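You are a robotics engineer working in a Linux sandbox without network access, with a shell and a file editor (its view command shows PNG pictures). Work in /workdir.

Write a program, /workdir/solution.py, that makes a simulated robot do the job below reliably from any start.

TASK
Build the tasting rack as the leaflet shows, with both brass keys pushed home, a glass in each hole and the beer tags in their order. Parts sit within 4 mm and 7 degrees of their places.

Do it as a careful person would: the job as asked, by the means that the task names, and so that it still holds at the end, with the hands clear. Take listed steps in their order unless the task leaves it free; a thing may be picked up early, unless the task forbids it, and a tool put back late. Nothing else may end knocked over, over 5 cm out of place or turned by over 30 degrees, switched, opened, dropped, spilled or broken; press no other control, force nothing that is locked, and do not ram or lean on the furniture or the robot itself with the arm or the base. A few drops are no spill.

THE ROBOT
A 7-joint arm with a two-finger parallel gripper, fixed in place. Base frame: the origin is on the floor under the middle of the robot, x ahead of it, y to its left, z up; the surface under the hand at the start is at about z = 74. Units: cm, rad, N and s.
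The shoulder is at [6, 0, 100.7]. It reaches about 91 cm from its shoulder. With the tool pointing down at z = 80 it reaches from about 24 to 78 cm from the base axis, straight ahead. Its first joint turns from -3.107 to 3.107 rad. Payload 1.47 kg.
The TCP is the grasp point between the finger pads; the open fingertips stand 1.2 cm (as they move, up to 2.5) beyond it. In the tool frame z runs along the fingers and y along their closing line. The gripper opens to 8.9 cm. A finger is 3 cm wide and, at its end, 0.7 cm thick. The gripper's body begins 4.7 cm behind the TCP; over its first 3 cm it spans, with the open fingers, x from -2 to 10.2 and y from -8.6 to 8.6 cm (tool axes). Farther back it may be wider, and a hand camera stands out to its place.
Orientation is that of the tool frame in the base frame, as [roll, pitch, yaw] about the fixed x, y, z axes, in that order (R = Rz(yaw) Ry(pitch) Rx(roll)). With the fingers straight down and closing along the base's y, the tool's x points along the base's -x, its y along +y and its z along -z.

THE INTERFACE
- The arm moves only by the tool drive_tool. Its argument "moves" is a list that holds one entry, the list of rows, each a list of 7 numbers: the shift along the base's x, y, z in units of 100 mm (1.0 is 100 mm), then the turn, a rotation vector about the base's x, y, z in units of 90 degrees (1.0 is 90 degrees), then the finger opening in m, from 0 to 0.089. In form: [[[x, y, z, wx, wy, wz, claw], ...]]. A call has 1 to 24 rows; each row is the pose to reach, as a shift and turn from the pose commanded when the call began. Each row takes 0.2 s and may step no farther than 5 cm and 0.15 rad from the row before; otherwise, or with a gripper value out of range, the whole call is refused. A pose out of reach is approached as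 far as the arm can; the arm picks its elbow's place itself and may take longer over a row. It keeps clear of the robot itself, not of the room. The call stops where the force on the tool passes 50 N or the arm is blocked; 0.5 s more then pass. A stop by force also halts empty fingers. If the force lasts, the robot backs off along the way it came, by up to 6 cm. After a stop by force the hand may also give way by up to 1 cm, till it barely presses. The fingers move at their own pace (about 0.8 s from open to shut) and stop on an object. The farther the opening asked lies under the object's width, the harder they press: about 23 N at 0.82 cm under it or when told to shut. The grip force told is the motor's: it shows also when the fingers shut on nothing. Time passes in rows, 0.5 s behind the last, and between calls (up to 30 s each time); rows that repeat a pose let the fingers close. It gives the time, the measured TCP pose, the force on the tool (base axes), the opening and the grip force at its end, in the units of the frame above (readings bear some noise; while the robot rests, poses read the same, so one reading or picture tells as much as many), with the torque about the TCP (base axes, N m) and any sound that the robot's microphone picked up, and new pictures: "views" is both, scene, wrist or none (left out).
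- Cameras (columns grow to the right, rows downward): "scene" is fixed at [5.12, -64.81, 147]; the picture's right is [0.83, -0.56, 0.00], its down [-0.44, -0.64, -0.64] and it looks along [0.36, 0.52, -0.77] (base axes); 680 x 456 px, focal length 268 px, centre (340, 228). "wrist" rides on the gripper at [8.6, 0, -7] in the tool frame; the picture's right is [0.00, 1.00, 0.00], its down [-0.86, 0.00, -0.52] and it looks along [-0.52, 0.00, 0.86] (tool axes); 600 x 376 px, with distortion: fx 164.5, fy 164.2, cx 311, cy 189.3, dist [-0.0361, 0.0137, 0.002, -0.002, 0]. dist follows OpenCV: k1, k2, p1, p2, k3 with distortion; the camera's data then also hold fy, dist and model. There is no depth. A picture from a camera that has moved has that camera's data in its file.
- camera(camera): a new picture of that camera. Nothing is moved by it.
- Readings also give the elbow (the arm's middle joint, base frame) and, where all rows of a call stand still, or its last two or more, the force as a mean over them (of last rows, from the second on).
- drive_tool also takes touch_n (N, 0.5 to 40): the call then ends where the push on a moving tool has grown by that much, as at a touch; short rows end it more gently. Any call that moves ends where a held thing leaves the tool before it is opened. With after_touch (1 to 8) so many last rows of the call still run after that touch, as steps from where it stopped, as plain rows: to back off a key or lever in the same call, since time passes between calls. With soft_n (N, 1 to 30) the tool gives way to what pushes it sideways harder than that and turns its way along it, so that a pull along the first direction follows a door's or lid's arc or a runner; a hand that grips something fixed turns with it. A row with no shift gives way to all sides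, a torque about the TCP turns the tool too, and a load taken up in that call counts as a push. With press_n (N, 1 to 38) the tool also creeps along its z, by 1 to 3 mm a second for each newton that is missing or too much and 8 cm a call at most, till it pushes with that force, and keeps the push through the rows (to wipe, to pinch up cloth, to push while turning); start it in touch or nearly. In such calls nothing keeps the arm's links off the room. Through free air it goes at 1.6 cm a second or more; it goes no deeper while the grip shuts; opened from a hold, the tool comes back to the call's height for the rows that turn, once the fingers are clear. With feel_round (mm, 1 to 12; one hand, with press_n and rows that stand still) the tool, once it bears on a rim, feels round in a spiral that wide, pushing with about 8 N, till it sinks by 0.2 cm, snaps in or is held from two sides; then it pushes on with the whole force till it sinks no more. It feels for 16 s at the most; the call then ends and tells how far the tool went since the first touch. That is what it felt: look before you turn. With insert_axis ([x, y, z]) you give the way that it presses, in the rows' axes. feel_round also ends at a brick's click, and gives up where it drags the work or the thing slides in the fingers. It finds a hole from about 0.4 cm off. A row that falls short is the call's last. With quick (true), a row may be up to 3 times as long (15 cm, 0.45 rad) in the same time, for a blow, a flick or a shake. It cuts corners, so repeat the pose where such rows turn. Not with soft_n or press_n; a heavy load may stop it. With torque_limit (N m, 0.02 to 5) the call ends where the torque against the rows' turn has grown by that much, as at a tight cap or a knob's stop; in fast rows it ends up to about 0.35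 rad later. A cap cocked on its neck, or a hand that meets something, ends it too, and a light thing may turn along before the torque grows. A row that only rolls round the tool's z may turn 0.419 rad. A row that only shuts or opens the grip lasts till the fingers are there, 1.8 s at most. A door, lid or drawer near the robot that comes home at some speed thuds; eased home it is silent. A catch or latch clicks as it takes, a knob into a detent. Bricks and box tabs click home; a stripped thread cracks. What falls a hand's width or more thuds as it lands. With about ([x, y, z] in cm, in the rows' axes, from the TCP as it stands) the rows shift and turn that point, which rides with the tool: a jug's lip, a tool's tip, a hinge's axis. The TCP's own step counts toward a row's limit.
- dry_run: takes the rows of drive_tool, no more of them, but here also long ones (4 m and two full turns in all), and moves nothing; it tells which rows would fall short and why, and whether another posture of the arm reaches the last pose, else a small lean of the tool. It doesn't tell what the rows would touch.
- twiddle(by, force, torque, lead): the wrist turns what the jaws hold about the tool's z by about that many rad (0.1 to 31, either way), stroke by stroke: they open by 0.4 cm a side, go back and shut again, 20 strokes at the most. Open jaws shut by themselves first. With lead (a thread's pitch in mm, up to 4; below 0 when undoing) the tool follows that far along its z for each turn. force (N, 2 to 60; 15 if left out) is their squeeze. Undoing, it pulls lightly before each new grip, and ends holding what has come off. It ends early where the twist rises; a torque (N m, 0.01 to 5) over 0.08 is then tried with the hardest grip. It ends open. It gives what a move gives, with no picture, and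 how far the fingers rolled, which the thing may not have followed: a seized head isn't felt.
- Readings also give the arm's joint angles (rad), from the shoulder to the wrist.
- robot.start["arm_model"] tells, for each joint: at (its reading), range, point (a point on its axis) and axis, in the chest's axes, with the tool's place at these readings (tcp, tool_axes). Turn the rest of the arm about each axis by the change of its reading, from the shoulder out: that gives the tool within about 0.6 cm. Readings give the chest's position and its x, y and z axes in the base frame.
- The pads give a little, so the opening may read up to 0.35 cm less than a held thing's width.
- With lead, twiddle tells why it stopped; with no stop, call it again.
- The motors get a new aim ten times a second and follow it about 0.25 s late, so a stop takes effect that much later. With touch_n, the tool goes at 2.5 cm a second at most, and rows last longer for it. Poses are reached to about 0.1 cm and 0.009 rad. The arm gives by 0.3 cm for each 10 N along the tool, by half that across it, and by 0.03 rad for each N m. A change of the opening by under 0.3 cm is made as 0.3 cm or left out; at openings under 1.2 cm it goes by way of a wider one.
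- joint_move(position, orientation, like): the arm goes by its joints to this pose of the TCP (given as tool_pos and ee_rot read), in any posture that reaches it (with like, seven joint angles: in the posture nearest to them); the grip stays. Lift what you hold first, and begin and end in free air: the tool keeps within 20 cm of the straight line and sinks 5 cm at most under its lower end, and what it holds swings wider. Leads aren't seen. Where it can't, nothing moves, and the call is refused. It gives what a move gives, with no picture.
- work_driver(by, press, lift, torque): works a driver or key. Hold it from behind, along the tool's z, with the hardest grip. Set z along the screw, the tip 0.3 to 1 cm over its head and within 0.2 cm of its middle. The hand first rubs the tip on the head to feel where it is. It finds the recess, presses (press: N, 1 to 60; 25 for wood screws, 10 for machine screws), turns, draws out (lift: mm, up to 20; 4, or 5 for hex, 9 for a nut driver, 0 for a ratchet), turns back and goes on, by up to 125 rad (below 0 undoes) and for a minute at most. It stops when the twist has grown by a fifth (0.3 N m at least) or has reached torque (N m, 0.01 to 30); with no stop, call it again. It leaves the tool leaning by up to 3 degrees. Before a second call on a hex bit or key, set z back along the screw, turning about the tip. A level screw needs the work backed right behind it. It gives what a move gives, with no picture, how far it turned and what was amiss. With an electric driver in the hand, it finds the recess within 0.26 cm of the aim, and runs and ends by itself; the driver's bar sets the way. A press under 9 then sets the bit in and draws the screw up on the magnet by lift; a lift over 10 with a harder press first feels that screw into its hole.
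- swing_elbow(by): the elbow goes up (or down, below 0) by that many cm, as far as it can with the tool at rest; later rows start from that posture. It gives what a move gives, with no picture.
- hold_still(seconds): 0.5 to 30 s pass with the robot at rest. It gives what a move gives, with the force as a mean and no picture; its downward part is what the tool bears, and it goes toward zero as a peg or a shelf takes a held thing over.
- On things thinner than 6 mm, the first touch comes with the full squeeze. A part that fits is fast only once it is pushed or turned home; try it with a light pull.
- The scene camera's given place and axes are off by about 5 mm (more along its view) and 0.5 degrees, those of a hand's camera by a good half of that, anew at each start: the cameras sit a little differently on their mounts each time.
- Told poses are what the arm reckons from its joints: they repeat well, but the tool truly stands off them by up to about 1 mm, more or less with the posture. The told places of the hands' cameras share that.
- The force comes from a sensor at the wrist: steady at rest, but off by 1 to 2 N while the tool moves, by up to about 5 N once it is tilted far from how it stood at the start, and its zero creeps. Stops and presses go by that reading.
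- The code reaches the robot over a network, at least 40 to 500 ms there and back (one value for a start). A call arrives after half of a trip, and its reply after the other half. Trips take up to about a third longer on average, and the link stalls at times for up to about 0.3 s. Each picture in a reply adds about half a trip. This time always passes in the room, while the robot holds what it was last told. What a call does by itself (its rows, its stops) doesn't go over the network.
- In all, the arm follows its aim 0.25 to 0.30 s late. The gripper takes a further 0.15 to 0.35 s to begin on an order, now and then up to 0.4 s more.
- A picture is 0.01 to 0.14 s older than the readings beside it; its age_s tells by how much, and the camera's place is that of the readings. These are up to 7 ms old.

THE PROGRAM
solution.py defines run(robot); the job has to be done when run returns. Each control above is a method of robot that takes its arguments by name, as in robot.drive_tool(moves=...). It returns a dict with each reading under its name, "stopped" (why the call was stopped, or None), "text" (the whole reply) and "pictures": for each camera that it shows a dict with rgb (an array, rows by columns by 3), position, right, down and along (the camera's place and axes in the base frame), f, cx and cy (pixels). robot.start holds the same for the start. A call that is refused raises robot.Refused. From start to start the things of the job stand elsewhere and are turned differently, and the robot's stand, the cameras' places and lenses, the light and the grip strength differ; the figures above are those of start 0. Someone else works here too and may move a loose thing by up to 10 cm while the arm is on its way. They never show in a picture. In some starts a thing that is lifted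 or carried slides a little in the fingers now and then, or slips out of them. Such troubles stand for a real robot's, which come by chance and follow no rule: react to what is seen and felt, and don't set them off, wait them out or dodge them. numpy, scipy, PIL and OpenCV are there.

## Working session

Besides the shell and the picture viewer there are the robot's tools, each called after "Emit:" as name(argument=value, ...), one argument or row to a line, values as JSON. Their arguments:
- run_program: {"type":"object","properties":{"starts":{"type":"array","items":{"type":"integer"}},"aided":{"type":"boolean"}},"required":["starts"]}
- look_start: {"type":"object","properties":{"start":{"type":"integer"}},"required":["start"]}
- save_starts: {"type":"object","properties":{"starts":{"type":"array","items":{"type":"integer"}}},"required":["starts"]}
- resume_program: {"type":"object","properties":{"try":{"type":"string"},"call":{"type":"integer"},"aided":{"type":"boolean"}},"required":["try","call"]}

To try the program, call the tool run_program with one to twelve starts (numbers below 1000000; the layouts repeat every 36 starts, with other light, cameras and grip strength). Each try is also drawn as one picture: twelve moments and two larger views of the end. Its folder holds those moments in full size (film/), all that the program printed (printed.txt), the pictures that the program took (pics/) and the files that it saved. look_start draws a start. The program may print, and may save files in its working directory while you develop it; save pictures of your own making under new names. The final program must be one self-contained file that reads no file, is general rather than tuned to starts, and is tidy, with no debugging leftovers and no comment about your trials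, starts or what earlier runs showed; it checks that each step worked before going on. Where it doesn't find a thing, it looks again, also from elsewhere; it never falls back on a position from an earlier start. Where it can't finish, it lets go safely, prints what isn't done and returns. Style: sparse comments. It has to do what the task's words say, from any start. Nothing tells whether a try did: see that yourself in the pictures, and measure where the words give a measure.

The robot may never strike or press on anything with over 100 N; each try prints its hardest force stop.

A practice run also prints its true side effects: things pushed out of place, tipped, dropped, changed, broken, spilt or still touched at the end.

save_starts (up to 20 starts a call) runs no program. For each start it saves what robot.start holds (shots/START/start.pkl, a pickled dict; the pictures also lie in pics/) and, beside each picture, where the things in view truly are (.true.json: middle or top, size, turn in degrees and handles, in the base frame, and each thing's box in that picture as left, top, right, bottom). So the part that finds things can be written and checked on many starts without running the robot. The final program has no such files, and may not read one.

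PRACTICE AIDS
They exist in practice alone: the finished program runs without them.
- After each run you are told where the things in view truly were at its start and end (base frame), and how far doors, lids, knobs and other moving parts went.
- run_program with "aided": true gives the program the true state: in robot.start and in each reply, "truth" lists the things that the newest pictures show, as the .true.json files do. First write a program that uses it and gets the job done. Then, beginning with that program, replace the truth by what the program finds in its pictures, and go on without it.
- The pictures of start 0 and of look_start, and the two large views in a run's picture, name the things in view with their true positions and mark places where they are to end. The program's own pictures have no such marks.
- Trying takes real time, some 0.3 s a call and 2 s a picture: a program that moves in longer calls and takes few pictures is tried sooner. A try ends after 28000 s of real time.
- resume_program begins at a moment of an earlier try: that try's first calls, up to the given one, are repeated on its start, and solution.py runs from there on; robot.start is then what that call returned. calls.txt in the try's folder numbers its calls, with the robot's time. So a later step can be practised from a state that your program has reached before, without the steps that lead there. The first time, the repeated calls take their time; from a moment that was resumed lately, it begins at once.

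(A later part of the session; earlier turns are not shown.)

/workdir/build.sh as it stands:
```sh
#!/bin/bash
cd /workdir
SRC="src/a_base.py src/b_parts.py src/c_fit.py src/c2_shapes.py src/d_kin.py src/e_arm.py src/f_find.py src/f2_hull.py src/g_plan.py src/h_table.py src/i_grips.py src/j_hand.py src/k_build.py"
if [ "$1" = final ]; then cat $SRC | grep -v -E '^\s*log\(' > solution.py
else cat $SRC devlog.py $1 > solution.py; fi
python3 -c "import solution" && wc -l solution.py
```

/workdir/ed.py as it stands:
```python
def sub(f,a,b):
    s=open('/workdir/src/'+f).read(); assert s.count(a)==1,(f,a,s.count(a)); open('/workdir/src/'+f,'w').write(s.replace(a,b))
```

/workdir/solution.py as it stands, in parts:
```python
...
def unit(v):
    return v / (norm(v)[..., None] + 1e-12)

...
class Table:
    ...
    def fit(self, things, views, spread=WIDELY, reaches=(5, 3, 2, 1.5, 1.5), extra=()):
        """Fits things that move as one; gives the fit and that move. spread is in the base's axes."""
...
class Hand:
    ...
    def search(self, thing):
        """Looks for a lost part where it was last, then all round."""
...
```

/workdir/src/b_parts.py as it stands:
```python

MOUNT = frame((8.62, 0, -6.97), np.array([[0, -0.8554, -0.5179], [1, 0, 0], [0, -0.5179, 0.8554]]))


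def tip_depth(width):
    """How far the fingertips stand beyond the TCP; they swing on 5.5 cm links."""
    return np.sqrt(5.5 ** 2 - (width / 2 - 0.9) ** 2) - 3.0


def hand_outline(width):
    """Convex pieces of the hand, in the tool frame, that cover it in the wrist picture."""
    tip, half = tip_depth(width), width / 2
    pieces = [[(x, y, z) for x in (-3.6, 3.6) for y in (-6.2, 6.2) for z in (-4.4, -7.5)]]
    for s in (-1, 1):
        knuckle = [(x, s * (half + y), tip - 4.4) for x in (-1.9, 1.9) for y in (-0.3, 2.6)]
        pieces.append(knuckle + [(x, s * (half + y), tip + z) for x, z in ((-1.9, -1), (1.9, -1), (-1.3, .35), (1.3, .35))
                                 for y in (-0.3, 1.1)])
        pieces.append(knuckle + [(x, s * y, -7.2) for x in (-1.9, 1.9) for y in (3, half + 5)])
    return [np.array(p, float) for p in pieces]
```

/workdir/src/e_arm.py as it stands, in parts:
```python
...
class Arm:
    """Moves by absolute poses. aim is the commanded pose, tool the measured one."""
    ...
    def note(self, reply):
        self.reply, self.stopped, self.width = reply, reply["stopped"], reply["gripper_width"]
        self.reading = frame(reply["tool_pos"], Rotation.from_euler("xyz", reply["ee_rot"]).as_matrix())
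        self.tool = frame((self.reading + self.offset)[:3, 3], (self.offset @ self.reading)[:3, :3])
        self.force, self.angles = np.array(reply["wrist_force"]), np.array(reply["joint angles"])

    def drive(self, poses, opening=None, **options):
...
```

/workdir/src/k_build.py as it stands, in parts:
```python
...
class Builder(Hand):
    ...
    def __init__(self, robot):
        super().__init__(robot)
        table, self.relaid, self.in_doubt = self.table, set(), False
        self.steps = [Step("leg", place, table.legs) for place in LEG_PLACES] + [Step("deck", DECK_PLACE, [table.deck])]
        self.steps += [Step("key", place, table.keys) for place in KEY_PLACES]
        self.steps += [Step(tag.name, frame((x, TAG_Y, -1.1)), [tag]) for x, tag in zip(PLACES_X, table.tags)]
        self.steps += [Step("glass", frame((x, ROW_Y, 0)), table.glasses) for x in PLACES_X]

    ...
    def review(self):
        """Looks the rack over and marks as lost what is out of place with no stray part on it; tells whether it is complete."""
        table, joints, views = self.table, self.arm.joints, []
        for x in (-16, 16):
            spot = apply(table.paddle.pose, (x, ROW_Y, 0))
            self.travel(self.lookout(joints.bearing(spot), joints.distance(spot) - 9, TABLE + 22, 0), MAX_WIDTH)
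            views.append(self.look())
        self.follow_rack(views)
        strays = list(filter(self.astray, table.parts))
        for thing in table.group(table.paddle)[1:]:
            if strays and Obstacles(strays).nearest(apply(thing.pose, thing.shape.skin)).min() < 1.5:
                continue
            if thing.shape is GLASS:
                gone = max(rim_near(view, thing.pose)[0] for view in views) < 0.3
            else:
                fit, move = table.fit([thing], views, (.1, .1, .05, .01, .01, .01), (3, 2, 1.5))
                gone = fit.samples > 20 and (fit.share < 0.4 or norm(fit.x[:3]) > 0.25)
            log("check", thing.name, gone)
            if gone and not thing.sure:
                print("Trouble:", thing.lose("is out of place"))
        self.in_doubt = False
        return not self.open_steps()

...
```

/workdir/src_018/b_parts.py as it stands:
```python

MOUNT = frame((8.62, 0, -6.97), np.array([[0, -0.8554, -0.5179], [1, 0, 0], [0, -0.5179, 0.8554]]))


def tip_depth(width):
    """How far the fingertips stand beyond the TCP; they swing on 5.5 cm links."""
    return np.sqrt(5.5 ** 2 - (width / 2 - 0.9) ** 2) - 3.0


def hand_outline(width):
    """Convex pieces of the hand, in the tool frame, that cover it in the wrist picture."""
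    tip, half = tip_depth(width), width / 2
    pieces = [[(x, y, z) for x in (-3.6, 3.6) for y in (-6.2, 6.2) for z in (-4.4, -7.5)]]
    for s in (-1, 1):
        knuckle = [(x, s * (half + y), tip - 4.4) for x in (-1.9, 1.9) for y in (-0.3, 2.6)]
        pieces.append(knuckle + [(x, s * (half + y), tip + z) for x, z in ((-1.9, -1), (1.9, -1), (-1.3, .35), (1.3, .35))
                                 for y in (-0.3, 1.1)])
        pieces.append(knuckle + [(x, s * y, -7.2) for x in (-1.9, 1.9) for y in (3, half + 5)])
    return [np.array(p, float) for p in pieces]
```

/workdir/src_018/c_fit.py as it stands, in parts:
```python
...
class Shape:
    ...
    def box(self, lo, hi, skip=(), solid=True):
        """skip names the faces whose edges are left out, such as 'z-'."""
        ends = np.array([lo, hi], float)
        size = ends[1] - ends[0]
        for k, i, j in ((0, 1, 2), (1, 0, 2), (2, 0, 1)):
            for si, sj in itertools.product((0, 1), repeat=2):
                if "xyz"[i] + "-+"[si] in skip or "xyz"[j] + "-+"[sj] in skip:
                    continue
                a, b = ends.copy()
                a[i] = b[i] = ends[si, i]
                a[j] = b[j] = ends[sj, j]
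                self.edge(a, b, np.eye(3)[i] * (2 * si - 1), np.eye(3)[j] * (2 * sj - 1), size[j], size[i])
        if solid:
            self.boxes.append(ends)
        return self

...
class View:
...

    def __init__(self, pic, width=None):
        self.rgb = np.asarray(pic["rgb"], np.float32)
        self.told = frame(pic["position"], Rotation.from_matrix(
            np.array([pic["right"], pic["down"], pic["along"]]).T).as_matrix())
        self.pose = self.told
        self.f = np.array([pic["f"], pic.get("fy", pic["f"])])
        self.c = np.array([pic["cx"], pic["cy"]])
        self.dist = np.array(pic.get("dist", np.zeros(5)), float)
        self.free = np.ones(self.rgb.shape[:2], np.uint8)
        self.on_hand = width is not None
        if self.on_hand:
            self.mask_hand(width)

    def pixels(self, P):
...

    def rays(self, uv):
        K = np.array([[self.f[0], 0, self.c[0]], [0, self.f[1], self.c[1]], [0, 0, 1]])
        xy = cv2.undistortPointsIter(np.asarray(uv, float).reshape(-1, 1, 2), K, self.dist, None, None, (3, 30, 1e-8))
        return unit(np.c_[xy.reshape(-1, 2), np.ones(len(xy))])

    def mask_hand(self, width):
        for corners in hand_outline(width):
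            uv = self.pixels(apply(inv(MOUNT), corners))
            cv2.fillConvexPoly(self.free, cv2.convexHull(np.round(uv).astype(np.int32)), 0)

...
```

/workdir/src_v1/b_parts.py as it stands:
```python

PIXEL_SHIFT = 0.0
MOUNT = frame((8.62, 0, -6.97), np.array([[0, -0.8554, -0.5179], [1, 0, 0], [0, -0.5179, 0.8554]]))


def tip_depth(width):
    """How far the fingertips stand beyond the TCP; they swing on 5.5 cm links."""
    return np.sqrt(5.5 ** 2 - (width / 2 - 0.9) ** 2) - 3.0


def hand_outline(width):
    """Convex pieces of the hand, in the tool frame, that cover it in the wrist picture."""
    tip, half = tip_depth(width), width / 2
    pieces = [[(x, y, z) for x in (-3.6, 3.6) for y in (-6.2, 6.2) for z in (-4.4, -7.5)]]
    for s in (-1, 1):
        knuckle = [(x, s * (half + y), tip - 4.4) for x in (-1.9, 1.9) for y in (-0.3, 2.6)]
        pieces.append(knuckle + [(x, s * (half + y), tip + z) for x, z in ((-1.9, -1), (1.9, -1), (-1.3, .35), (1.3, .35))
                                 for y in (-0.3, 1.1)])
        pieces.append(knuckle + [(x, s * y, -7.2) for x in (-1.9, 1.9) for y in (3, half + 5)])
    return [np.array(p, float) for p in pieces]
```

```bash
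cd /workdir; cp -r src src_020; grep -n "detail\|\.rays\|on_hand" src/*.py *.py | grep -v "^solution.py" | head -30; ./build.sh final; python3 -m pyflakes solution.py 2>&1 | head; cat > unused.py <<'E'
import ast,re,collections
src=open('solution.py').read(); t=ast.parse(src)
names=collections.Counter(re.findall(r'[A-Za-z_][A-Za-z_0-9]*',src))
for n in ast.walk(t):
    if isinstance(n,(ast.FunctionDef,ast.ClassDef)) and names[n.name]<2: print('unused def',n.name)
    if isinstance(n,ast.Attribute) and isinstance(n.ctx,ast.Store):
        loads=[m for m in ast.walk(t) if isinstance(m,ast.Attribute) and m.attr==n.attr and isinstance(m.ctx,ast.Load)]
        if not loads: print('attr never read',n.attr,n.lineno)
for f in ast.walk(t):
    if isinstance(f,ast.FunctionDef):
        st={m.id for m in ast.walk(f) if isinstance(m,ast.Name) and isinstance(m.ctx,ast.Store)}|{a.arg for a in f.args.args}
        ld={m.id for m in ast.walk(f) if isinstance(m,ast.Name) and isinstance(m.ctx,ast.Load)}
        for u in st-ld-{'_','self'}: print('local unused',f.name,u)
top={m.id for n in t.body if isinstance(n,ast.Assign) for m in ast.walk(n) if isinstance(m,ast.Name) and isinstance(m.ctx,ast.Store)}
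for n in top:
    if names[n]<2: print('const unused',n)
print('long lines',sum(len(l)>130 for l in src.splitlines()), max(len(l) for l in src.splitlines()))
print([ (i+1) for i,l in enumerate(src.splitlines()) if re.search(r'\blog(_state)?\(',l) and 'np.log' not in l])
E
python3 unused.py
```

```text
src/c_fit.py:99:        self.on_hand = width is not None
src/c_fit.py:100:        if self.on_hand:
src/c_fit.py:193:        J, r, w, self.detail = [np.zeros((0, len(self.x)))], [[]], [[]], []
src/c_fit.py:208:            self.detail.append((s, idx, uv, normal, offset, w[-1]))
dev.py:8:    for s,idx,uv,n,off,w in fit.detail:
dev.py:80:    f=F(); f.x=x; f.detail=det; f.error=np.sqrt(np.diag(np.linalg.inv(H))); f.share=((np.abs(r-J@dx)<.7)&(w>.1)).mean(); return f
t1.py:28:for s,idx,uv,n,off,w in f.detail: print(len(idx),np.round(np.median(np.abs(off[w>.1])),2),end=' | ')
t1.py:37:    for s,idx,uv,n,off,w in f.detail:
t1.py:40:        s2,idx,uv,n,off,w=g.detail[0]; T=s2.place(g.x)
t1.py:46:f.detail=[d for d in f.detail if d[0].shape is P]
1912 solution.py
python3.13: No module named pyflakes
unused def run
unused def rays
attr never read reply 457
attr never read force 460
local unused box k
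local unused review move
long lines 18 142
[]
```

```bash
cd /workdir; cat ed.py; python3 - <<'E'
exec(open('/workdir/ed.py').read())
sub('c_fit.py','''        self.on_hand = width is not None
        if self.on_hand:
            self.mask_hand(width)
''','''        self.mask_hand(width)
''')
sub('c_fit.py','def __init__(self, pic, width=None):','def __init__(self, pic, width):')
sub('c_fit.py','''    def rays(self, uv):
        K = np.array([[self.f[0], 0, self.c[0]], [0, self.f[1], self.c[1]], [0, 0, 1]])
        xy = cv2.undistortPointsIter(np.asarray(uv, float).reshape(-1, 1, 2), K, self.dist, None, None, (3, 30, 1e-8))
        return unit(np.c_[xy.reshape(-1, 2), np.ones(len(xy))])

''','')
sub('c_fit.py','J, r, w, self.detail = [np.zeros((0, len(self.x)))], [[]], [[]], []','J, r, w = [np.zeros((0, len(self.x)))], [[]], [[]]')
sub('c_fit.py','            self.detail.append((s, idx, uv, normal, offset, w[-1]))\n','')
sub('c_fit.py','for k, i, j in ((0, 1, 2), (1, 0, 2), (2, 0, 1)):','for i, j in ((1, 2), (0, 2), (0, 1)):')
sub('e_arm.py','self.reply, self.stopped, self.width = reply, reply["stopped"], reply["gripper_width"]','self.stopped, self.width, self.angles = reply["stopped"], reply["gripper_width"], np.array(reply["joint angles"])')
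sub('e_arm.py','''        self.force, self.angles = np.array(reply["wrist_force"]), np.array(reply["joint angles"])
''','')
sub('k_build.py','fit, move = table.fit([thing], views, (.1, .1, .05, .01, .01, .01), (3, 2, 1.5))','fit, _ = table.fit([thing], views, (.1, .1, .05, .01, .01, .01), (3, 2, 1.5))')
E
cat >> devlog.py <<'E'


_note = Arm.note


def _noting(self, reply):
    _note(self, reply)
    self.reply, self.force = reply, np.array(reply.get("wrist_force", (0, 0, 0)))


Arm.note = _noting
E
grep -n "View(" *.py | grep -v solution | head -20; ./build.sh final; python3 unused.py; awk 'length>130{print FILENAME": "FNR": "length}' solution.py; grep -n -B3 -A3 "^MOUNT\|^DOWN" solution.py
```

```text
def sub(f,a,b):
    s=open('/workdir/src/'+f).read(); assert s.count(a)==1,(f,a,s.count(a)); open('/workdir/src/'+f,'w').write(s.replace(a,b))
dev.py:90:    L=readlog(f'008_start{s}'); V=[View(p,8.89) for p in pics_of(L).values()]
dev.py:103:            v=View(dict(base,rgb=rgb),8.89); v.told,v.pose=told,pose; W.append(v)
dev.py:121:            v=View(dict(base,rgb=rgb),8.89); v.told,v.pose=told,pose; v.tint=tints(v.rgb)-tint; W.append(v)
dev.py:147:        v=View(p,8.89); v.pose=pose; v.tint=tints(v.rgb)-tint; out.append(v)
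q10.py:8:        v=View(P[n],width); v.pose=pose; shape=SH.get(name,TAG)
q13.py:11:    W=[View(r.start['pictures']['scene'])]; W[0].tint=tints(W[0].rgb)-table_tint(W); table.map_top(W)
q16.py:28:        v=View(o['pictures']['wrist'],w); v.pose=v.told@mount
t1.py:20:V=[View(loadpic(f[:-4]),8.89) for f in fs]
t12.py:11:        w=View(r.start['pictures']['wrist'],8.9); w.tint=tints(w.rgb)-table_tint([w]); W=V+[w]
t12.py:23:    V=[View(r.start['pictures']['scene'])]; V[0].tint=tints(V[0].rgb)-table_tint(V)
t3.py:8:        c=View(o['pictures']['wrist']).told@inv(MOUNT); e=lambda T:np.round(np.r_[(T-aim)[:3,3]*10,turn_of(T@inv(aim))*1000],1)
t4.py:15:        v=View(o['pictures']['wrist'],o['gripper_width'])
t5.py:12:    V=[View(o['pictures']['wrist'],8.89) for n,name,kw,o,dt in L if 'wrist' in o.get('pictures',{})]
t6.py:25:V=[View(P[n],w) for n,w in ((0,8.9),(2,8.9),(4,8.9),(7,3.2),(11,3.2),(33,3.2),(36,2.4),(40,2.4))]; T=truth(8)
t9.py:11:V=[View(loadpic(f[:-4]),8.89) for f in fs][:11]
1903 solution.py
unused def run
long lines 18 142
[]
solution.py: 395: 134
solution.py: 637: 132
solution.py: 795: 134
solution.py: 818: 140
solution.py: 826: 136
solution.py: 844: 137
solution.py: 872: 133
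solution.py: 990: 132
solution.py: 1140: 139
solution.py: 1246: 132
solution.py: 1410: 131
solution.py: 1433: 131
solution.py: 1440: 132
solution.py: 1442: 135
solution.py: 1456: 135
solution.py: 1569: 142
solution.py: 1799: 140
solution.py: 1827: 133
64-def unit(v):
65-    return v / (norm(v)[..., None] + 1e-12)
66-
67:MOUNT = frame((8.62, 0, -6.97), np.array([[0, -0.8554, -0.5179], [1, 0, 0], [0, -0.5179, 0.8554]]))
68-
69-
70-def tip_depth(width):
--
412-            q[use] += dq / max(1, np.abs(dq).max() / 0.4)
413-        return None
414-
415:DOWN = np.diag([1.0, -1, -1])
416-MAX_WIDTH = 8.9
417-
418-
```

```bash
cd /workdir; sed -i '1i\\' src/b_parts.py src/e_arm.py; head -3 src/b_parts.py | cat -A | cut -c1-40; sed -i "s/V=\[View(r.start\['pictures'\]\['scene'\])\];/V=[View(r.start['pictures']['scene'],8.9)]; V[0].free[:]=1;/" t12.py; ./build.sh final; grep -n -B3 "^MOUNT\|^DOWN" solution.py
```

```text
$
$
MOUNT = frame((8.62, 0, -6.97), np.array
1905 solution.py
65-    return v / (norm(v)[..., None] + 1e-12)
66-
67-
68:MOUNT = frame((8.62, 0, -6.97), np.array([[0, -0.8554, -0.5179], [1, 0, 0], [0, -0.5179, 0.8554]]))
--
414-        return None
415-
416-
417:DOWN = np.diag([1.0, -1, -1])
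```

Emit:
run_program(
  starts=[72,73,74,75,76,77,78,79,80,81,82,83],
)

```text
start 72: the program ran to its end; ended at 664 s after 316 calls; force stops 0; side effects: none; picture: runs/021_start72/film.png
truly, at the start (base frame, cm): flight paddle middle [46.3, 2.3, 75.1], turned -88.0 degrees; rack leg middle [45.8, 49.1, 78.9], turned -113.0 degrees; brass key middle [58.2, -7.0, 74.9], turned 56.0 degrees; rack leg middle [55.0, 45.2, 78.9], turned -113.0 degrees; brass key middle [35.6, -21.8, 74.9], turned 105.0 degrees; glass deck middle [30.3, 11.6, 74.6], turned -91.0 degrees; flight glass middle [46.2, -38.6, 78.8], turned -157.0 degrees; pilsner tag middle [51.6, 39.0, 76.6], turned -113.0 degrees; flight glass middle [26.7, -28.9, 78.8], turned 7.0 degrees; wheat tag middle [40.0, 43.9, 76.6], turned -113.0 degrees; flight glass middle [48.3, -28.6, 78.8], turned -18.0 degrees; pale ale tag middle [55.4, 37.4, 76.6], turned -113.0 degrees; flight glass middle [69.9, -29.8, 78.8], turned -89.0 degrees; amber tag middle [43.8, 42.3, 76.6], turned -113.0 degrees; flight glass middle [61.2, -25.0, 78.8], turned 139.0 degrees; stout tag middle [47.7, 40.7, 76.6], turned -113.0 degrees
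truly, at the end (base frame, cm): flight paddle middle [46.3, 2.3, 75.0], turned -88.0 degrees; rack leg middle [48.8, -11.7, 79.4], turned -88.0 degrees; brass key middle [48.9, -11.9, 82.0], turned -88.0 degrees; rack leg middle [47.6, 23.1, 79.4], turned -88.0 degrees; brass key middle [47.5, 23.4, 82.0], turned 92.0 degrees; glass deck middle [48.2, 5.7, 80.5], turned 92.0 degrees; flight glass middle [48.2, 5.8, 80.9], turned -35.0 degrees; pilsner tag middle [41.3, 17.9, 77.0], turned -88.0 degrees; flight glass middle [48.7, -6.7, 80.9], turned -6.0 degrees; wheat tag middle [41.6, 11.6, 77.0], turned -88.0 degrees; flight glass middle [48.3, -0.5, 80.9], turned -60.0 degrees; pale ale tag middle [41.8, 5.5, 77.0], turned -88.0 degrees; flight glass middle [47.7, 18.1, 80.9], turned 3.0 degrees; amber tag middle [42.0, -0.7, 77.0], turned -88.0 degrees; flight glass middle [48.1, 12.0, 80.9], turned -114.0 degrees; stout tag middle [42.3, -6.9, 77.0], turned -88.0 degrees
Trouble: the key is no longer where it was

start 73: the program ran to its end; ended at 539 s after 274 calls; force stops 0; side effects: none; picture: runs/021_start73/film.png
truly, at the start (base frame, cm): flight paddle middle [62.9, -8.5, 75.1], turned -85.0 degrees; rack leg middle [54.4, 32.3, 78.9], turned -105.0 degrees; brass key middle [49.9, -47.2, 74.9], turned 15.0 degrees; rack leg middle [64.0, 29.8, 78.9], turned -105.0 degrees; brass key middle [40.6, -39.3, 74.9], turned -6.0 degrees; glass deck middle [49.4, -4.9, 74.6], turned -89.0 degrees; flight glass middle [48.0, -30.2, 78.8], turned -52.0 degrees; pilsner tag middle [61.4, 23.2, 76.6], turned -105.0 degrees; flight glass middle [58.4, -42.8, 78.8], turned 36.0 degrees; wheat tag middle [49.3, 26.5, 76.6],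 turned -105.0 degrees; flight glass middle [49.7, -38.9, 78.8], turned 26.0 degrees; pale ale tag middle [65.5, 22.1, 76.6], turned -105.0 degrees; flight glass middle [79.5, -32.8, 78.8], turned 54.0 degrees; amber tag middle [53.3, 25.4, 76.6], turned -105.0 degrees; flight glass middle [42.9, -51.0, 78.8], turned 73.0 degrees; stout tag middle [57.4, 24.3, 76.6], turned -105.0 degrees
truly, at the end (base frame, cm): flight paddle middle [62.9, -8.5, 75.0], turned -85.0 degrees; rack leg middle [66.3, -22.4, 79.4], turned -84.0 degrees; brass key middle [66.3, -22.6, 82.0], turned -84.0 degrees; rack leg middle [63.0, 12.3, 79.4], turned -85.0 degrees; brass key middle [63.0, 12.5, 82.0], turned 95.0 degrees; glass deck middle [64.7, -5.1, 80.5], turned 95.0 degrees; flight glass middle [65.8, -17.5, 80.9], turned -92.0 degrees; pilsner tag middle [57.1, 6.7, 77.0], turned -85.0 degrees; flight glass middle [64.1, 1.0, 80.9], turned 12.0 degrees; wheat tag middle [57.7, 0.5, 77.0], turned -85.0 degrees; flight glass middle [65.2, -11.4, 80.9], turned 1.0 degrees; pale ale tag middle [58.3, -5.7, 77.0], turned -85.0 degrees; flight glass middle [63.5, 7.3, 80.9], turned 150.0 degrees; amber tag middle [58.9, -11.9, 77.0], turned -85.0 degrees; flight glass middle [64.7, -5.1, 80.9], turned 64.0 degrees; stout tag middle [59.4, -18.1, 77.0], turned -84.0 degrees

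start 74: the program ran to its end; ended at 697 s after 367 calls; force stops 0; side effects: none; picture: runs/021_start74/film.png
truly, at the start (base frame, cm): flight paddle middle [55.0, 24.3, 75.1], turned 140.0 degrees; rack leg middle [27.6, 49.3, 78.9], turned -48.0 degrees; brass key middle [85.9, 13.0, 74.9], turned 15.0 degrees; rack leg middle [35.1, 56.0, 78.9], turned -48.0 degrees; brass key middle [74.4, -7.7, 74.9], turned -100.0 degrees; glass deck middle [32.5, 28.0, 74.6], turned -45.0 degrees; flight glass middle [34.2, 13.8, 78.8], turned 15.0 degrees; pilsner tag middle [39.2, 50.3, 76.6], turned -48.0 degrees; flight glass middle [64.4, -6.8, 78.8], turned 103.0 degrees; wheat tag middle [29.8, 41.9, 76.6], turned -48.0 degrees; flight glass middle [69.6, -15.3, 78.8], turned 140.0 degrees; pale ale tag middle [42.3, 53.1, 76.6], turned -48.0 degrees; flight glass middle [88.1, -0.1, 78.8], turned -17.0 degrees; amber tag middle [32.9, 44.7, 76.6], turned -48.0 degrees; flight glass middle [77.5, 3.1, 78.8], turned 63.0 degrees; stout tag middle [36.0, 47.5, 76.6], turned -48.0 degrees
truly, at the end (base frame, cm): flight paddle middle [55.0, 24.3, 75.0], turned 140.0 degrees; rack leg middle [42.9, 31.8, 79.4], turned 140.0 degrees; brass key middle [42.7, 32.0, 82.0], turned 140.0 degrees; rack leg middle [69.5, 9.4, 79.4], turned 140.0 degrees; glass deck middle [56.2, 20.6, 80.5], turned 140.0 degrees; flight glass middle [46.7, 28.7, 80.9], turned -40.0 degrees; pilsner tag middle [69.8, 17.6, 77.0], turned 140.0 degrees; flight glass middle [51.4, 24.6, 80.9], turned 79.0 degrees; wheat tag middle [65.0, 21.5, 77.0], turned 140.0 degrees; flight glass middle [56.1, 20.7, 80.9], turned 129.0 degrees; pale ale tag middle [60.4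, 25.5, 77.0], turned 139.0 degrees; flight glass middle [65.7, 12.6, 80.9], turned -27.0 degrees; amber tag middle [55.6, 29.5, 77.0], turned 140.0 degrees; flight glass middle [60.9, 16.7, 80.9], turned 43.0 degrees; stout tag middle [50.8, 33.5, 77.0], turned 140.0 degrees; slotted block middle [34.1, 49.7, 74.8], turned -48.0 degrees
Trouble: the deck slipped out of the fingers
Trouble: the glass slipped out of the fingers

start 75: the program ran to its end; ended at 563 s after 293 calls; force stops 0; side effects: none; picture: runs/021_start75/film.png
truly, at the start (base frame, cm): flight paddle middle [47.9, 0.3, 75.1], turned -86.0 degrees; rack leg middle [50.8, 43.4, 78.9], turned -88.0 degrees; brass key middle [37.3, -31.6, 74.9], turned -101.0 degrees; rack leg middle [60.8, 43.8, 78.9], turned -88.0 degrees; brass key middle [54.6, -32.0, 74.9], turned -161.0 degrees; glass deck middle [33.8, 3.7, 74.6], turned -90.0 degrees; flight glass middle [25.0, -11.3, 78.8], turned -80.0 degrees; pilsner tag middle [60.3, 36.8, 76.6], turned -88.0 degrees; flight glass middle [25.1, -19.2, 78.8], turned 113.0 degrees; wheat tag middle [47.7, 36.2, 76.6], turned -88.0 degrees; flight glass middle [45.3, -32.6, 78.8], turned -160.0 degrees; pale ale tag middle [64.5, 37.0, 76.6], turned -88.0 degrees; flight glass middle [61.3, -21.0, 78.8], turned 173.0 degrees; amber tag middle [51.9, 36.4, 76.6], turned -88.0 degrees; flight glass middle [44.8, -46.0, 78.8], turned -36.0 degrees; stout tag middle [56.1, 36.6, 76.6], turned -88.0 degrees
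truly, at the end (base frame, cm): flight paddle middle [47.9, 0.3, 75.0], turned -86.0 degrees; rack leg middle [50.9, -13.6, 79.4], turned -86.0 degrees; brass key middle [50.9, -13.9, 82.0], turned -86.0 degrees; rack leg middle [48.5, 21.1, 79.4], turned -86.0 degrees; brass key middle [48.5, 21.4, 82.0], turned 94.0 degrees; glass deck middle [49.7, 3.8, 80.5], turned 94.0 degrees; flight glass middle [50.6, -8.6, 80.9], turned -121.0 degrees; pilsner tag middle [42.5, 15.7, 77.0], turned -86.0 degrees; flight glass middle [50.3, -2.5, 80.9], turned 87.0 degrees; wheat tag middle [42.9, 9.5, 77.0], turned -86.0 degrees; flight glass middle [49.8, 3.8, 80.9], turned -36.0 degrees; pale ale tag middle [43.3, 3.3, 77.0], turned -86.0 degrees; flight glass middle [49.3, 9.9, 80.9], turned -89.0 degrees; amber tag middle [43.8, -2.9, 77.0], turned -86.0 degrees; flight glass middle [48.9, 16.1, 80.9], turned 74.0 degrees; stout tag middle [44.2, -9.1, 77.0], turned -86.0 degrees

start 76: the program ran to its end; ended at 574 s after 279 calls; force stops 0; side effects: none; picture: runs/021_start76/film.png
truly, at the start (base frame, cm): flight paddle middle [56.3, 34.6, 75.1], turned -41.0 degrees; rack leg middle [25.5, 58.4, 78.9], turned -41.0 degrees; brass key middle [43.4, 16.4, 74.9], turned -111.0 degrees; rack leg middle [32.0, 66.0, 78.9], turned -41.0 degrees; brass key middle [55.4, 1.1, 74.9], turned 7.0 degrees; glass deck middle [43.4, 26.0, 74.6], turned -45.0 degrees; flight glass middle [70.0, -2.4, 78.8], turned 118.0 degrees; pilsner tag middle [36.8, 60.8, 76.6], turned -41.0 degrees; flight glass middle [86.5, -0.3, 78.8], turned 80.0 degrees; wheat tag middle [28.5, 51.2, 76.6], turned -41.0 degrees; flight glass middle [65.8, 4.9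, 78.8], turned 132.0 degrees; pale ale tag middle [39.5, 64.0, 76.6], turned -41.0 degrees; flight glass middle [86.4, 21.3, 78.8], turned 79.0 degrees; amber tag middle [31.3, 54.4, 76.6], turned -41.0 degrees; flight glass middle [75.5, 11.2, 78.8], turned 78.0 degrees; stout tag middle [34.0, 57.6, 76.6], turned -41.0 degrees
truly, at the end (base frame, cm): flight paddle middle [56.3, 34.6, 75.0], turned -41.0 degrees; rack leg middle [68.2, 26.9, 79.4], turned -41.0 degrees; brass key middle [68.5, 26.7, 82.0], turned -41.0 degrees; rack leg middle [42.2, 49.9, 79.4], turned -41.0 degrees; brass key middle [42.0, 50.0, 82.0], turned 139.0 degrees; glass deck middle [55.3, 38.4, 80.5], turned 139.0 degrees; flight glass middle [59.9, 34.2, 80.9], turned 107.0 degrees; pilsner tag middle [41.7, 41.7, 77.0], turned -41.0 degrees; flight glass middle [50.7, 42.4, 80.9], turned 53.0 degrees; wheat tag middle [46.3, 37.7, 77.0], turned -42.0 degrees; flight glass middle [64.4, 30.2, 80.9], turned 106.0 degrees; pale ale tag middle [51.0, 33.5, 77.0], turned -42.0 degrees; flight glass middle [45.9, 46.6, 80.9], turned 67.0 degrees; amber tag middle [55.6, 29.4, 77.0], turned -41.0 degrees; flight glass middle [55.3, 38.3, 80.9], turned 37.0 degrees; stout tag middle [60.3, 25.3, 77.0], turned -41.0 degrees
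Trouble: the key was not gripped properly

start 77: the program ran to its end; ended at 590 s after 299 calls; force stops 0; side effects: none; picture: runs/021_start77/film.png
truly, at the start (base frame, cm): flight paddle middle [44.7, 38.6, 75.1], turned -44.0 degrees; rack leg middle [10.0, 68.6, 78.9], turned -41.0 degrees; brass key middle [59.3, 43.0, 74.9], turned 123.0 degrees; rack leg middle [16.6, 76.1, 78.9], turned -41.0 degrees; brass key middle [60.0, 5.2, 74.9], turned -36.0 degrees; glass deck middle [27.6, 35.7, 74.6], turned -40.0 degrees; flight glass middle [52.1, 10.5, 78.8], turned -63.0 degrees; pilsner tag middle [21.3, 70.9, 76.6], turned -41.0 degrees; flight glass middle [75.1, 32.4, 78.8], turned -80.0 degrees; wheat tag middle [13.0, 61.4, 76.6], turned -41.0 degrees; flight glass middle [64.5, 10.9, 78.8], turned 129.0 degrees; pale ale tag middle [24.1, 74.0, 76.6], turned -41.0 degrees; flight glass middle [44.7, 5.0, 78.8], turned 0.0 degrees; amber tag middle [15.8, 64.6, 76.6], turned -41.0 degrees; flight glass middle [68.2, 22.2, 78.8], turned 82.0 degrees; stout tag middle [18.6, 67.7, 76.6], turned -41.0 degrees
truly, at the end (base frame, cm): flight paddle middle [44.7, 38.6, 75.0], turned -44.0 degrees; rack leg middle [56.1, 30.2, 79.4], turned -44.0 degrees; brass key middle [56.3, 30.0, 82.0], turned -44.0 degrees; rack leg middle [31.2, 54.4, 79.4], turned -44.0 degrees; brass key middle [31.0, 54.5, 82.0], turned 136.0 degrees; glass deck middle [43.7, 42.3, 80.5], turned 136.0 degrees; flight glass middle [48.2, 38.0, 80.9], turned -107.0 degrees; pilsner tag middle [30.4, 46.3, 77.0], turned -44.0 degrees; flight glass middle [34.8, 50.9, 80.9], turned -4.0 degrees; wheat tag middle [34.8, 42.1, 77.0], turned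 -45.0 degrees; flight glass middle [43.7, 42.3, 80.9], turned -125.0 degrees; pale ale tag middle [39.3, 37.7, 77.0], turned -44.0 degrees; flight glass middle [52.6, 33.5, 80.9], turned -29.0 degrees; amber tag middle [43.7, 33.4, 77.0], turned -45.0 degrees; flight glass middle [39.2, 46.7, 80.9], turned -172.0 degrees; stout tag middle [48.1, 29.1, 77.0], turned -44.0 degrees
Trouble: the leg does not sit in its place

start 78: the program ran to its end; ended at 500 s after 271 calls; force stops 0; side effects: none; picture: runs/021_start78/film.png
truly, at the start (base frame, cm): flight paddle middle [53.6, 33.4, 75.1], turned -39.0 degrees; rack leg middle [20.7, 56.1, 78.9], turned -32.0 degrees; brass key middle [79.0, 6.0, 74.9], turned -86.0 degrees; rack leg middle [26.1, 64.6, 78.9], turned -32.0 degrees; brass key middle [71.7, 9.0, 74.9], turned 141.0 degrees; glass deck middle [44.1, 15.8, 74.6], turned -31.0 degrees; flight glass middle [65.7, -0.4, 78.8], turned -82.0 degrees; pilsner tag middle [31.6, 60.1, 76.6], turned -32.0 degrees; flight glass middle [72.5, -5.8, 78.8], turned -60.0 degrees; wheat tag middle [24.8, 49.5, 76.6], turned -32.0 degrees; flight glass middle [88.1, 0.6, 78.8], turned 156.0 degrees; pale ale tag middle [33.8, 63.7, 76.6], turned -32.0 degrees; flight glass middle [67.0, -16.3, 78.8], turned 161.0 degrees; amber tag middle [27.0, 53.0, 76.6], turned -32.0 degrees; flight glass middle [82.1, -11.1, 78.8], turned 159.0 degrees; stout tag middle [29.3, 56.6, 76.6], turned -32.0 degrees
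truly, at the end (base frame, cm): flight paddle middle [53.6, 33.4, 75.0], turned -39.0 degrees; rack leg middle [65.8, 26.0, 79.4], turned -39.0 degrees; brass key middle [66.0, 25.8, 82.0], turned -39.0 degrees; rack leg middle [38.9, 48.0, 79.4], turned -39.0 degrees; brass key middle [38.7, 48.2, 82.0], turned 141.0 degrees; glass deck middle [52.3, 37.0, 80.5], turned 141.0 degrees; flight glass middle [62.0, 29.2, 80.9], turned -107.0 degrees; pilsner tag middle [38.7, 39.9, 77.0], turned -39.0 degrees; flight glass middle [52.3, 37.0, 80.9], turned -85.0 degrees; wheat tag middle [43.5, 36.1, 77.0], turned -39.0 degrees; flight glass middle [42.7, 44.9, 80.9], turned 162.0 degrees; pale ale tag middle [48.3, 32.1, 77.0], turned -40.0 degrees; flight glass middle [57.2, 33.2, 80.9], turned 152.0 degrees; amber tag middle [53.0, 28.1, 77.0], turned -40.0 degrees; flight glass middle [47.6, 40.9, 80.9], turned 150.0 degrees; stout tag middle [57.8, 24.2, 77.0], turned -39.0 degrees

start 79: the program ran to its end; ended at 565 s after 259 calls; force stops 0; side effects: none; picture: runs/021_start79/film.png
truly, at the start (base frame, cm): flight paddle middle [53.3, -16.4, 75.1], turned -90.0 degrees; rack leg middle [40.0, 26.3, 78.9], turned -87.0 degrees; brass key middle [28.1, -61.9, 74.9], turned -11.0 degrees; rack leg middle [50.0, 26.7, 78.9], turned -87.0 degrees; brass key middle [43.2, -16.4, 74.9], turned 29.0 degrees; glass deck middle [27.3, -11.1, 74.6], turned 79.0 degrees; flight glass middle [39.7, -48.6, 78.8], turned 106.0 degrees; pilsner tag middle [49.5, 19.7, 76.6], turned -87.0 degrees; flight glass middle [27.3, -38.6, 78.8], turned -165.0 degrees; wheat tag middle [36.9, 19.1, 76.6], turned -87.0 degrees; flight glass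 middle [42.9, -59.7, 78.8], turned 117.0 degrees; pale ale tag middle [53.7, 19.9, 76.6], turned -87.0 degrees; flight glass middle [51.2, -48.9, 78.8], turned -92.0 degrees; amber tag middle [41.1, 19.3, 76.6], turned -87.0 degrees; flight glass middle [74.8, -41.8, 78.8], turned 164.0 degrees; stout tag middle [45.3, 19.5, 76.6], turned -87.0 degrees
truly, at the end (base frame, cm): flight paddle middle [53.3, -16.4, 75.0], turned -90.0 degrees; rack leg middle [55.4, -30.5, 79.4], turned -90.0 degrees; brass key middle [55.4, 4.6, 82.0], turned 90.0 degrees; rack leg middle [55.4, 4.3, 79.4], turned -90.0 degrees; brass key middle [55.4, -30.7, 82.0], turned -90.0 degrees; glass deck middle [55.4, -13.1, 80.5], turned -90.0 degrees; flight glass middle [55.5, -19.4, 80.9], turned 90.0 degrees; pilsner tag middle [49.0, -0.7, 77.0], turned -90.0 degrees; flight glass middle [55.3, -25.4, 80.9], turned -180.0 degrees; wheat tag middle [49.0, -6.9, 77.0], turned -90.0 degrees; flight glass middle [55.4, -6.9, 80.9], turned 102.0 degrees; pale ale tag middle [49.0, -13.1, 77.0], turned -90.0 degrees; flight glass middle [55.4, -13.1, 80.9], turned -122.0 degrees; amber tag middle [48.9, -19.3, 77.0], turned -90.0 degrees; flight glass middle [55.5, -0.7, 80.9], turned 119.0 degrees; stout tag middle [49.0, -25.5, 77.0], turned -90.0 degrees

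start 80: the program ran to its end; ended at 702 s after 341 calls; force stops 0; side effects: none; picture: runs/021_start80/film.png
truly, at the start (base frame, cm): flight paddle middle [53.6, -7.2, 75.1], turned -91.0 degrees; rack leg middle [49.1, 32.4, 78.9], turned -75.0 degrees; brass key middle [53.3, -55.9, 74.9], turned 82.0 degrees; rack leg middle [58.8, 35.1, 78.9], turned -75.0 degrees; brass key middle [66.5, -17.8, 74.9], turned 0.0 degrees; glass deck middle [36.0, 9.7, 74.6], turned -84.0 degrees; flight glass middle [40.2, -36.7, 78.8], turned 108.0 degrees; pilsner tag middle [59.9, 28.1, 76.6], turned -75.0 degrees; flight glass middle [33.2, -46.9, 78.8], turned 155.0 degrees; wheat tag middle [47.7, 24.8, 76.6], turned -75.0 degrees; flight glass middle [30.4, -25.7, 78.8], turned -146.0 degrees; pale ale tag middle [63.9, 29.2, 76.6], turned -75.0 degrees; flight glass middle [40.1, -27.7, 78.8], turned 27.0 degrees; amber tag middle [51.8, 25.9, 76.6], turned -75.0 degrees; flight glass middle [58.7, -36.4, 78.8], turned 35.0 degrees; stout tag middle [55.8, 27.0, 76.6], turned -75.0 degrees
truly, at the end (base frame, cm): flight paddle middle [53.6, -7.2, 75.0], turned -91.0 degrees; rack leg middle [55.5, -21.3, 79.4], turned -91.0 degrees; brass key middle [55.5, -21.6, 82.0], turned -91.0 degrees; rack leg middle [56.0, 13.5, 79.4], turned -91.0 degrees; brass key middle [56.1, 13.7, 82.0], turned 89.0 degrees; glass deck middle [55.8, -3.9, 80.5], turned 89.0 degrees; flight glass middle [55.8, -3.9, 80.9], turned 77.0 degrees; pilsner tag middle [49.5, 8.6, 77.0], turned -91.0 degrees; flight glass middle [55.9, 2.3, 80.9], turned -70.0 degrees; wheat tag middle [49.4, 2.3, 77.0], turned 89.0 degrees; flight glass middle [55.7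, -16.4, 80.9], turned 180.0 degrees; pale ale tag middle [49.3, -3.8, 77.0], turned -91.0 degrees; flight glass middle [55.7, -10.0, 80.9], turned -3.0 degrees; amber tag middle [49.2, -10.0, 77.0], turned -91.0 degrees; flight glass middle [56.1, 8.5, 80.9], turned 124.0 degrees; stout tag middle [49.1, -16.2, 77.0], turned -91.0 degrees
Trouble: the wheat tag slipped out of the fingers

start 81: the program ran to its end; ended at 524 s after 264 calls; force stops 0; side effects: none; picture: runs/021_start81/film.png
truly, at the start (base frame, cm): flight paddle middle [50.8, 35.9, 75.1], turned -43.0 degrees; rack leg middle [15.5, 60.4, 78.9], turned -43.0 degrees; brass key middle [39.7, 30.4, 74.9], turned -175.0 degrees; rack leg middle [22.3, 67.7, 78.9], turned -43.0 degrees; brass key middle [68.7, 32.5, 74.9], turned 126.0 degrees; glass deck middle [21.8, 32.6, 74.6], turned -37.0 degrees; flight glass middle [57.1, -2.7, 78.8], turned -45.0 degrees; pilsner tag middle [26.9, 62.3, 76.6], turned -43.0 degrees; flight glass middle [73.6, 12.1, 78.8], turned -92.0 degrees; wheat tag middle [18.3, 53.1, 76.6], turned -43.0 degrees; flight glass middle [73.5, -7.3, 78.8], turned 45.0 degrees; pale ale tag middle [29.8, 65.4, 76.6], turned -43.0 degrees; flight glass middle [58.8, 7.0, 78.8], turned 121.0 degrees; amber tag middle [21.1, 56.2, 76.6], turned -43.0 degrees; flight glass middle [66.4, 1.6, 78.8], turned 126.0 degrees; stout tag middle [24.0, 59.3, 76.6], turned -43.0 degrees
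truly, at the end (base frame, cm): flight paddle middle [50.8, 35.9, 75.0], turned -43.0 degrees; rack leg middle [62.5, 27.8, 79.4], turned -43.0 degrees; brass key middle [36.9, 51.7, 82.0], turned 137.0 degrees; rack leg middle [37.0, 51.5, 79.4], turned -43.0 degrees; brass key middle [62.7, 27.6, 82.0], turned -43.0 degrees; glass deck middle [49.8, 39.6, 80.5], turned 137.0 degrees; flight glass middle [59.0, 31.2, 80.9], turned -73.0 degrees; pilsner tag middle [36.3, 43.3, 77.0], turned -43.0 degrees; flight glass middle [40.7, 48.1, 80.9], turned 0.0 degrees; wheat tag middle [40.9, 39.1, 77.0], turned -43.0 degrees; flight glass middle [45.3, 43.9, 80.9], turned 167.0 degrees; pale ale tag middle [45.4, 34.9, 77.0], turned -43.0 degrees; flight glass middle [54.4, 35.3, 80.9], turned 77.0 degrees; amber tag middle [50.0, 30.7, 77.0], turned -43.0 degrees; flight glass middle [49.8, 39.6, 80.9], turned 101.0 degrees; stout tag middle [54.5, 26.5, 77.0], turned -43.0 degrees

start 82: the program ran to its end; ended at 506 s after 257 calls; force stops 0; side effects: none; picture: runs/021_start82/film.png
truly, at the start (base frame, cm): flight paddle middle [47.5, 30.6, 75.1], turned -42.0 degrees; rack leg middle [15.0, 61.4, 78.9], turned -61.0 degrees; brass key middle [69.2, 10.2, 74.9], turned -82.0 degrees; rack leg middle [23.7, 66.2, 78.9], turned -61.0 degrees; brass key middle [33.9, 15.8, 74.9], turned 4.0 degrees; glass deck middle [35.7, 25.1, 74.6], turned -44.0 degrees; flight glass middle [54.1, 3.0, 78.8], turned -156.0 degrees; pilsner tag middle [26.4, 59.6, 76.6], turned -61.0 degrees; flight glass middle [59.5, -9.5, 78.8], turned -62.0 degrees; wheat tag middle [15.3, 53.6, 76.6], turned -61.0 degrees; flight glass middle [76.8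, 16.1, 78.8], turned 38.0 degrees; pale ale tag middle [30.1, 61.6, 76.6], turned -61.0 degrees; flight glass middle [85.9, 22.5, 78.8], turned 68.0 degrees; amber tag middle [19.0, 55.6, 76.6], turned -61.0 degrees; flight glass middle [75.6, 2.3, 78.8], turned -95.0 degrees; stout tag middle [22.7, 57.6, 76.6], turned -61.0 degrees
truly, at the end (base frame, cm): flight paddle middle [47.5, 30.6, 75.0], turned -42.0 degrees; rack leg middle [59.4, 22.7, 79.4], turned -42.0 degrees; brass key middle [33.1, 46.0, 82.0], turned 138.0 degrees; rack leg middle [33.4, 45.8, 79.4], turned -42.0 degrees; brass key middle [59.6, 22.6, 82.0], turned -42.0 degrees; glass deck middle [46.4, 34.3, 80.5], turned 139.0 degrees; flight glass middle [55.7, 26.1, 80.9], turned 178.0 degrees; pilsner tag middle [32.8, 37.7, 77.0], turned -42.0 degrees; flight glass middle [51.0, 30.1, 80.9], turned -74.0 degrees; wheat tag middle [37.5, 33.6, 77.0], turned -42.0 degrees; flight glass middle [41.8, 38.4, 80.9], turned -4.0 degrees; pale ale tag middle [42.1, 29.5, 77.0], turned -41.0 degrees; flight glass middle [37.1, 42.6, 80.9], turned 56.0 degrees; amber tag middle [46.8, 25.3, 77.0], turned -42.0 degrees; flight glass middle [46.4, 34.2, 80.9], turned -122.0 degrees; stout tag middle [51.4, 21.3, 77.0], turned -42.0 degrees

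start 83: the program ran to its end; ended at 579 s after 260 calls; force stops 0; side effects: none; picture: runs/021_start83/film.png
truly, at the start (base frame, cm): flight paddle middle [47.8, -0.5, 75.1], turned -89.0 degrees; rack leg middle [48.6, 41.5, 78.9], turned -109.0 degrees; brass key middle [33.7, -26.7, 74.9], turned 116.0 degrees; rack leg middle [58.1, 38.2, 78.9], turned -109.0 degrees; brass key middle [33.1, -32.0, 74.9], turned 158.0 degrees; glass deck middle [33.9, 1.1, 74.6], turned 87.0 degrees; flight glass middle [30.6, -40.8, 78.8], turned -122.0 degrees; pilsner tag middle [55.0, 31.9, 76.6], turned -109.0 degrees; flight glass middle [51.2, -42.7, 78.8], turned 113.0 degrees; wheat tag middle [43.1, 36.0, 76.6], turned -109.0 degrees; flight glass middle [65.4, -30.5, 78.8], turned -143.0 degrees; pale ale tag middle [59.0, 30.5, 76.6], turned -109.0 degrees; flight glass middle [39.4, -41.2, 78.8], turned 13.0 degrees; amber tag middle [47.1, 34.6, 76.6], turned -109.0 degrees; flight glass middle [40.9, -31.4, 78.8], turned -134.0 degrees; stout tag middle [51.1, 33.2, 76.6], turned -109.0 degrees
truly, at the end (base frame, cm): flight paddle middle [47.8, -0.5, 75.1], turned -89.0 degrees; rack leg middle [50.0, -14.6, 79.4], turned -89.0 degrees; brass key middle [33.7, -26.7, 74.9], turned 116.0 degrees; rack leg middle [49.6, 20.1, 79.4], turned -89.0 degrees; brass key middle [33.1, -32.0, 74.9], turned 158.0 degrees; glass deck middle [49.8, 2.8, 80.5], turned -89.0 degrees; flight glass middle [30.6, -40.8, 78.8], turned -122.0 degrees; pilsner tag middle [55.0, 31.9, 76.6], turned -109.0 degrees; flight glass middle [51.2, -42.7, 78.8], turned 113.0 degrees; wheat tag middle [43.1, 36.0, 76.6], turned -109.0 degrees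; flight glass middle [65.4, -30.5, 78.8], turned -143.0 degrees; pale ale tag middle [59.0, 30.5, 76.6], turned -109.0 degrees; flight glass middle [39.4, -41.2, 78.8], turned 13.0 degrees; amber tag middle [47.1, 34.6, 76.6], turned -109.0 degrees; flight glass middle [39.4, -21.5, 78.8], turned -123.0 degrees; stout tag middle [51.1, 33.2, 76.6], turned -109.0 degrees
Trouble: the key was not gripped properly
Trouble: the key was not gripped properly
Trouble: the key was not gripped properly
Trouble: the key was not gripped properly
Trouble: the key was not gripped properly
Trouble: the key was not gripped properly
Trouble: the key was not gripped properly
Trouble: the key was not gripped properly
Not done: key, key, pilsner tag, wheat tag, pale ale tag, amber tag, stout tag, glass, glass, glass, glass, glass
```

```bash
cd /workdir; ls runs/021_start83 runs/021_start83/pics | head -30; sed -n 1,200p runs/021_start83/calls.txt | cut -c1-170 | sed -n 70,125p
```

```text
runs/021_start83:
calls.txt
film
film.png
pics
printed.txt
solution.py

runs/021_start83/pics:
000_scene.json
000_scene.png
000_wrist.json
000_wrist.png
002_wrist.json
002_wrist.png
005_wrist.json
005_wrist.png
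007_wrist.json
007_wrist.png
010_wrist.json
010_wrist.png
012_wrist.json
012_wrist.png
016_wrist.json
016_wrist.png
019_wrist.json
019_wrist.png
021_wrist.json
021_wrist.png
024_wrist.json
70 134.4 s drive_tool
71 135.3 s swing_elbow
72 140.8 s drive_tool
73 145.1 s drive_tool
74 145.2 s camera
75 148.3 s drive_tool
76 148.4 s camera
77 151.5 s drive_tool
78 151.6 s camera
79 154.7 s drive_tool
80 154.8 s camera
81 158.0 s drive_tool
82 158.1 s camera
83 182.9 s drive_tool
84 183.0 s camera
85 184.3 s swing_elbow
86 187.0 s drive_tool
87 187.1 s camera
88 192.5 s drive_tool
89 192.6 s camera
90 194.1 s swing_elbow
91 195.7 s drive_tool
92 195.8 s camera
93 196.7 s drive_tool
94 198.2 s drive_tool
95 199.1 s drive_tool
96 200.6 s drive_tool
97 206.1 s drive_tool
98 209.7 s drive_tool
99 209.8 s camera
100 212.9 s drive_tool
101 213.0 s camera
102 216.2 s drive_tool
103 216.3 s camera
104 219.4 s drive_tool
105 219.5 s camera
106 222.6 s drive_tool
107 222.7 s camera
108 233.6 s drive_tool
109 233.7 s camera
110 235.0 s swing_elbow
111 237.7 s drive_tool
112 237.8 s camera
113 243.5 s drive_tool
114 243.6 s camera
115 245.3 s drive_tool
116 245.4 s camera
117 246.4 s drive_tool
118 247.6 s drive_tool
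119 248.5 s drive_tool
120 249.7 s drive_tool
121 255.2 s drive_tool
122 260.1 s drive_tool
123 260.2 s camera
124 263.3 s drive_tool
125 263.4 s camera
```

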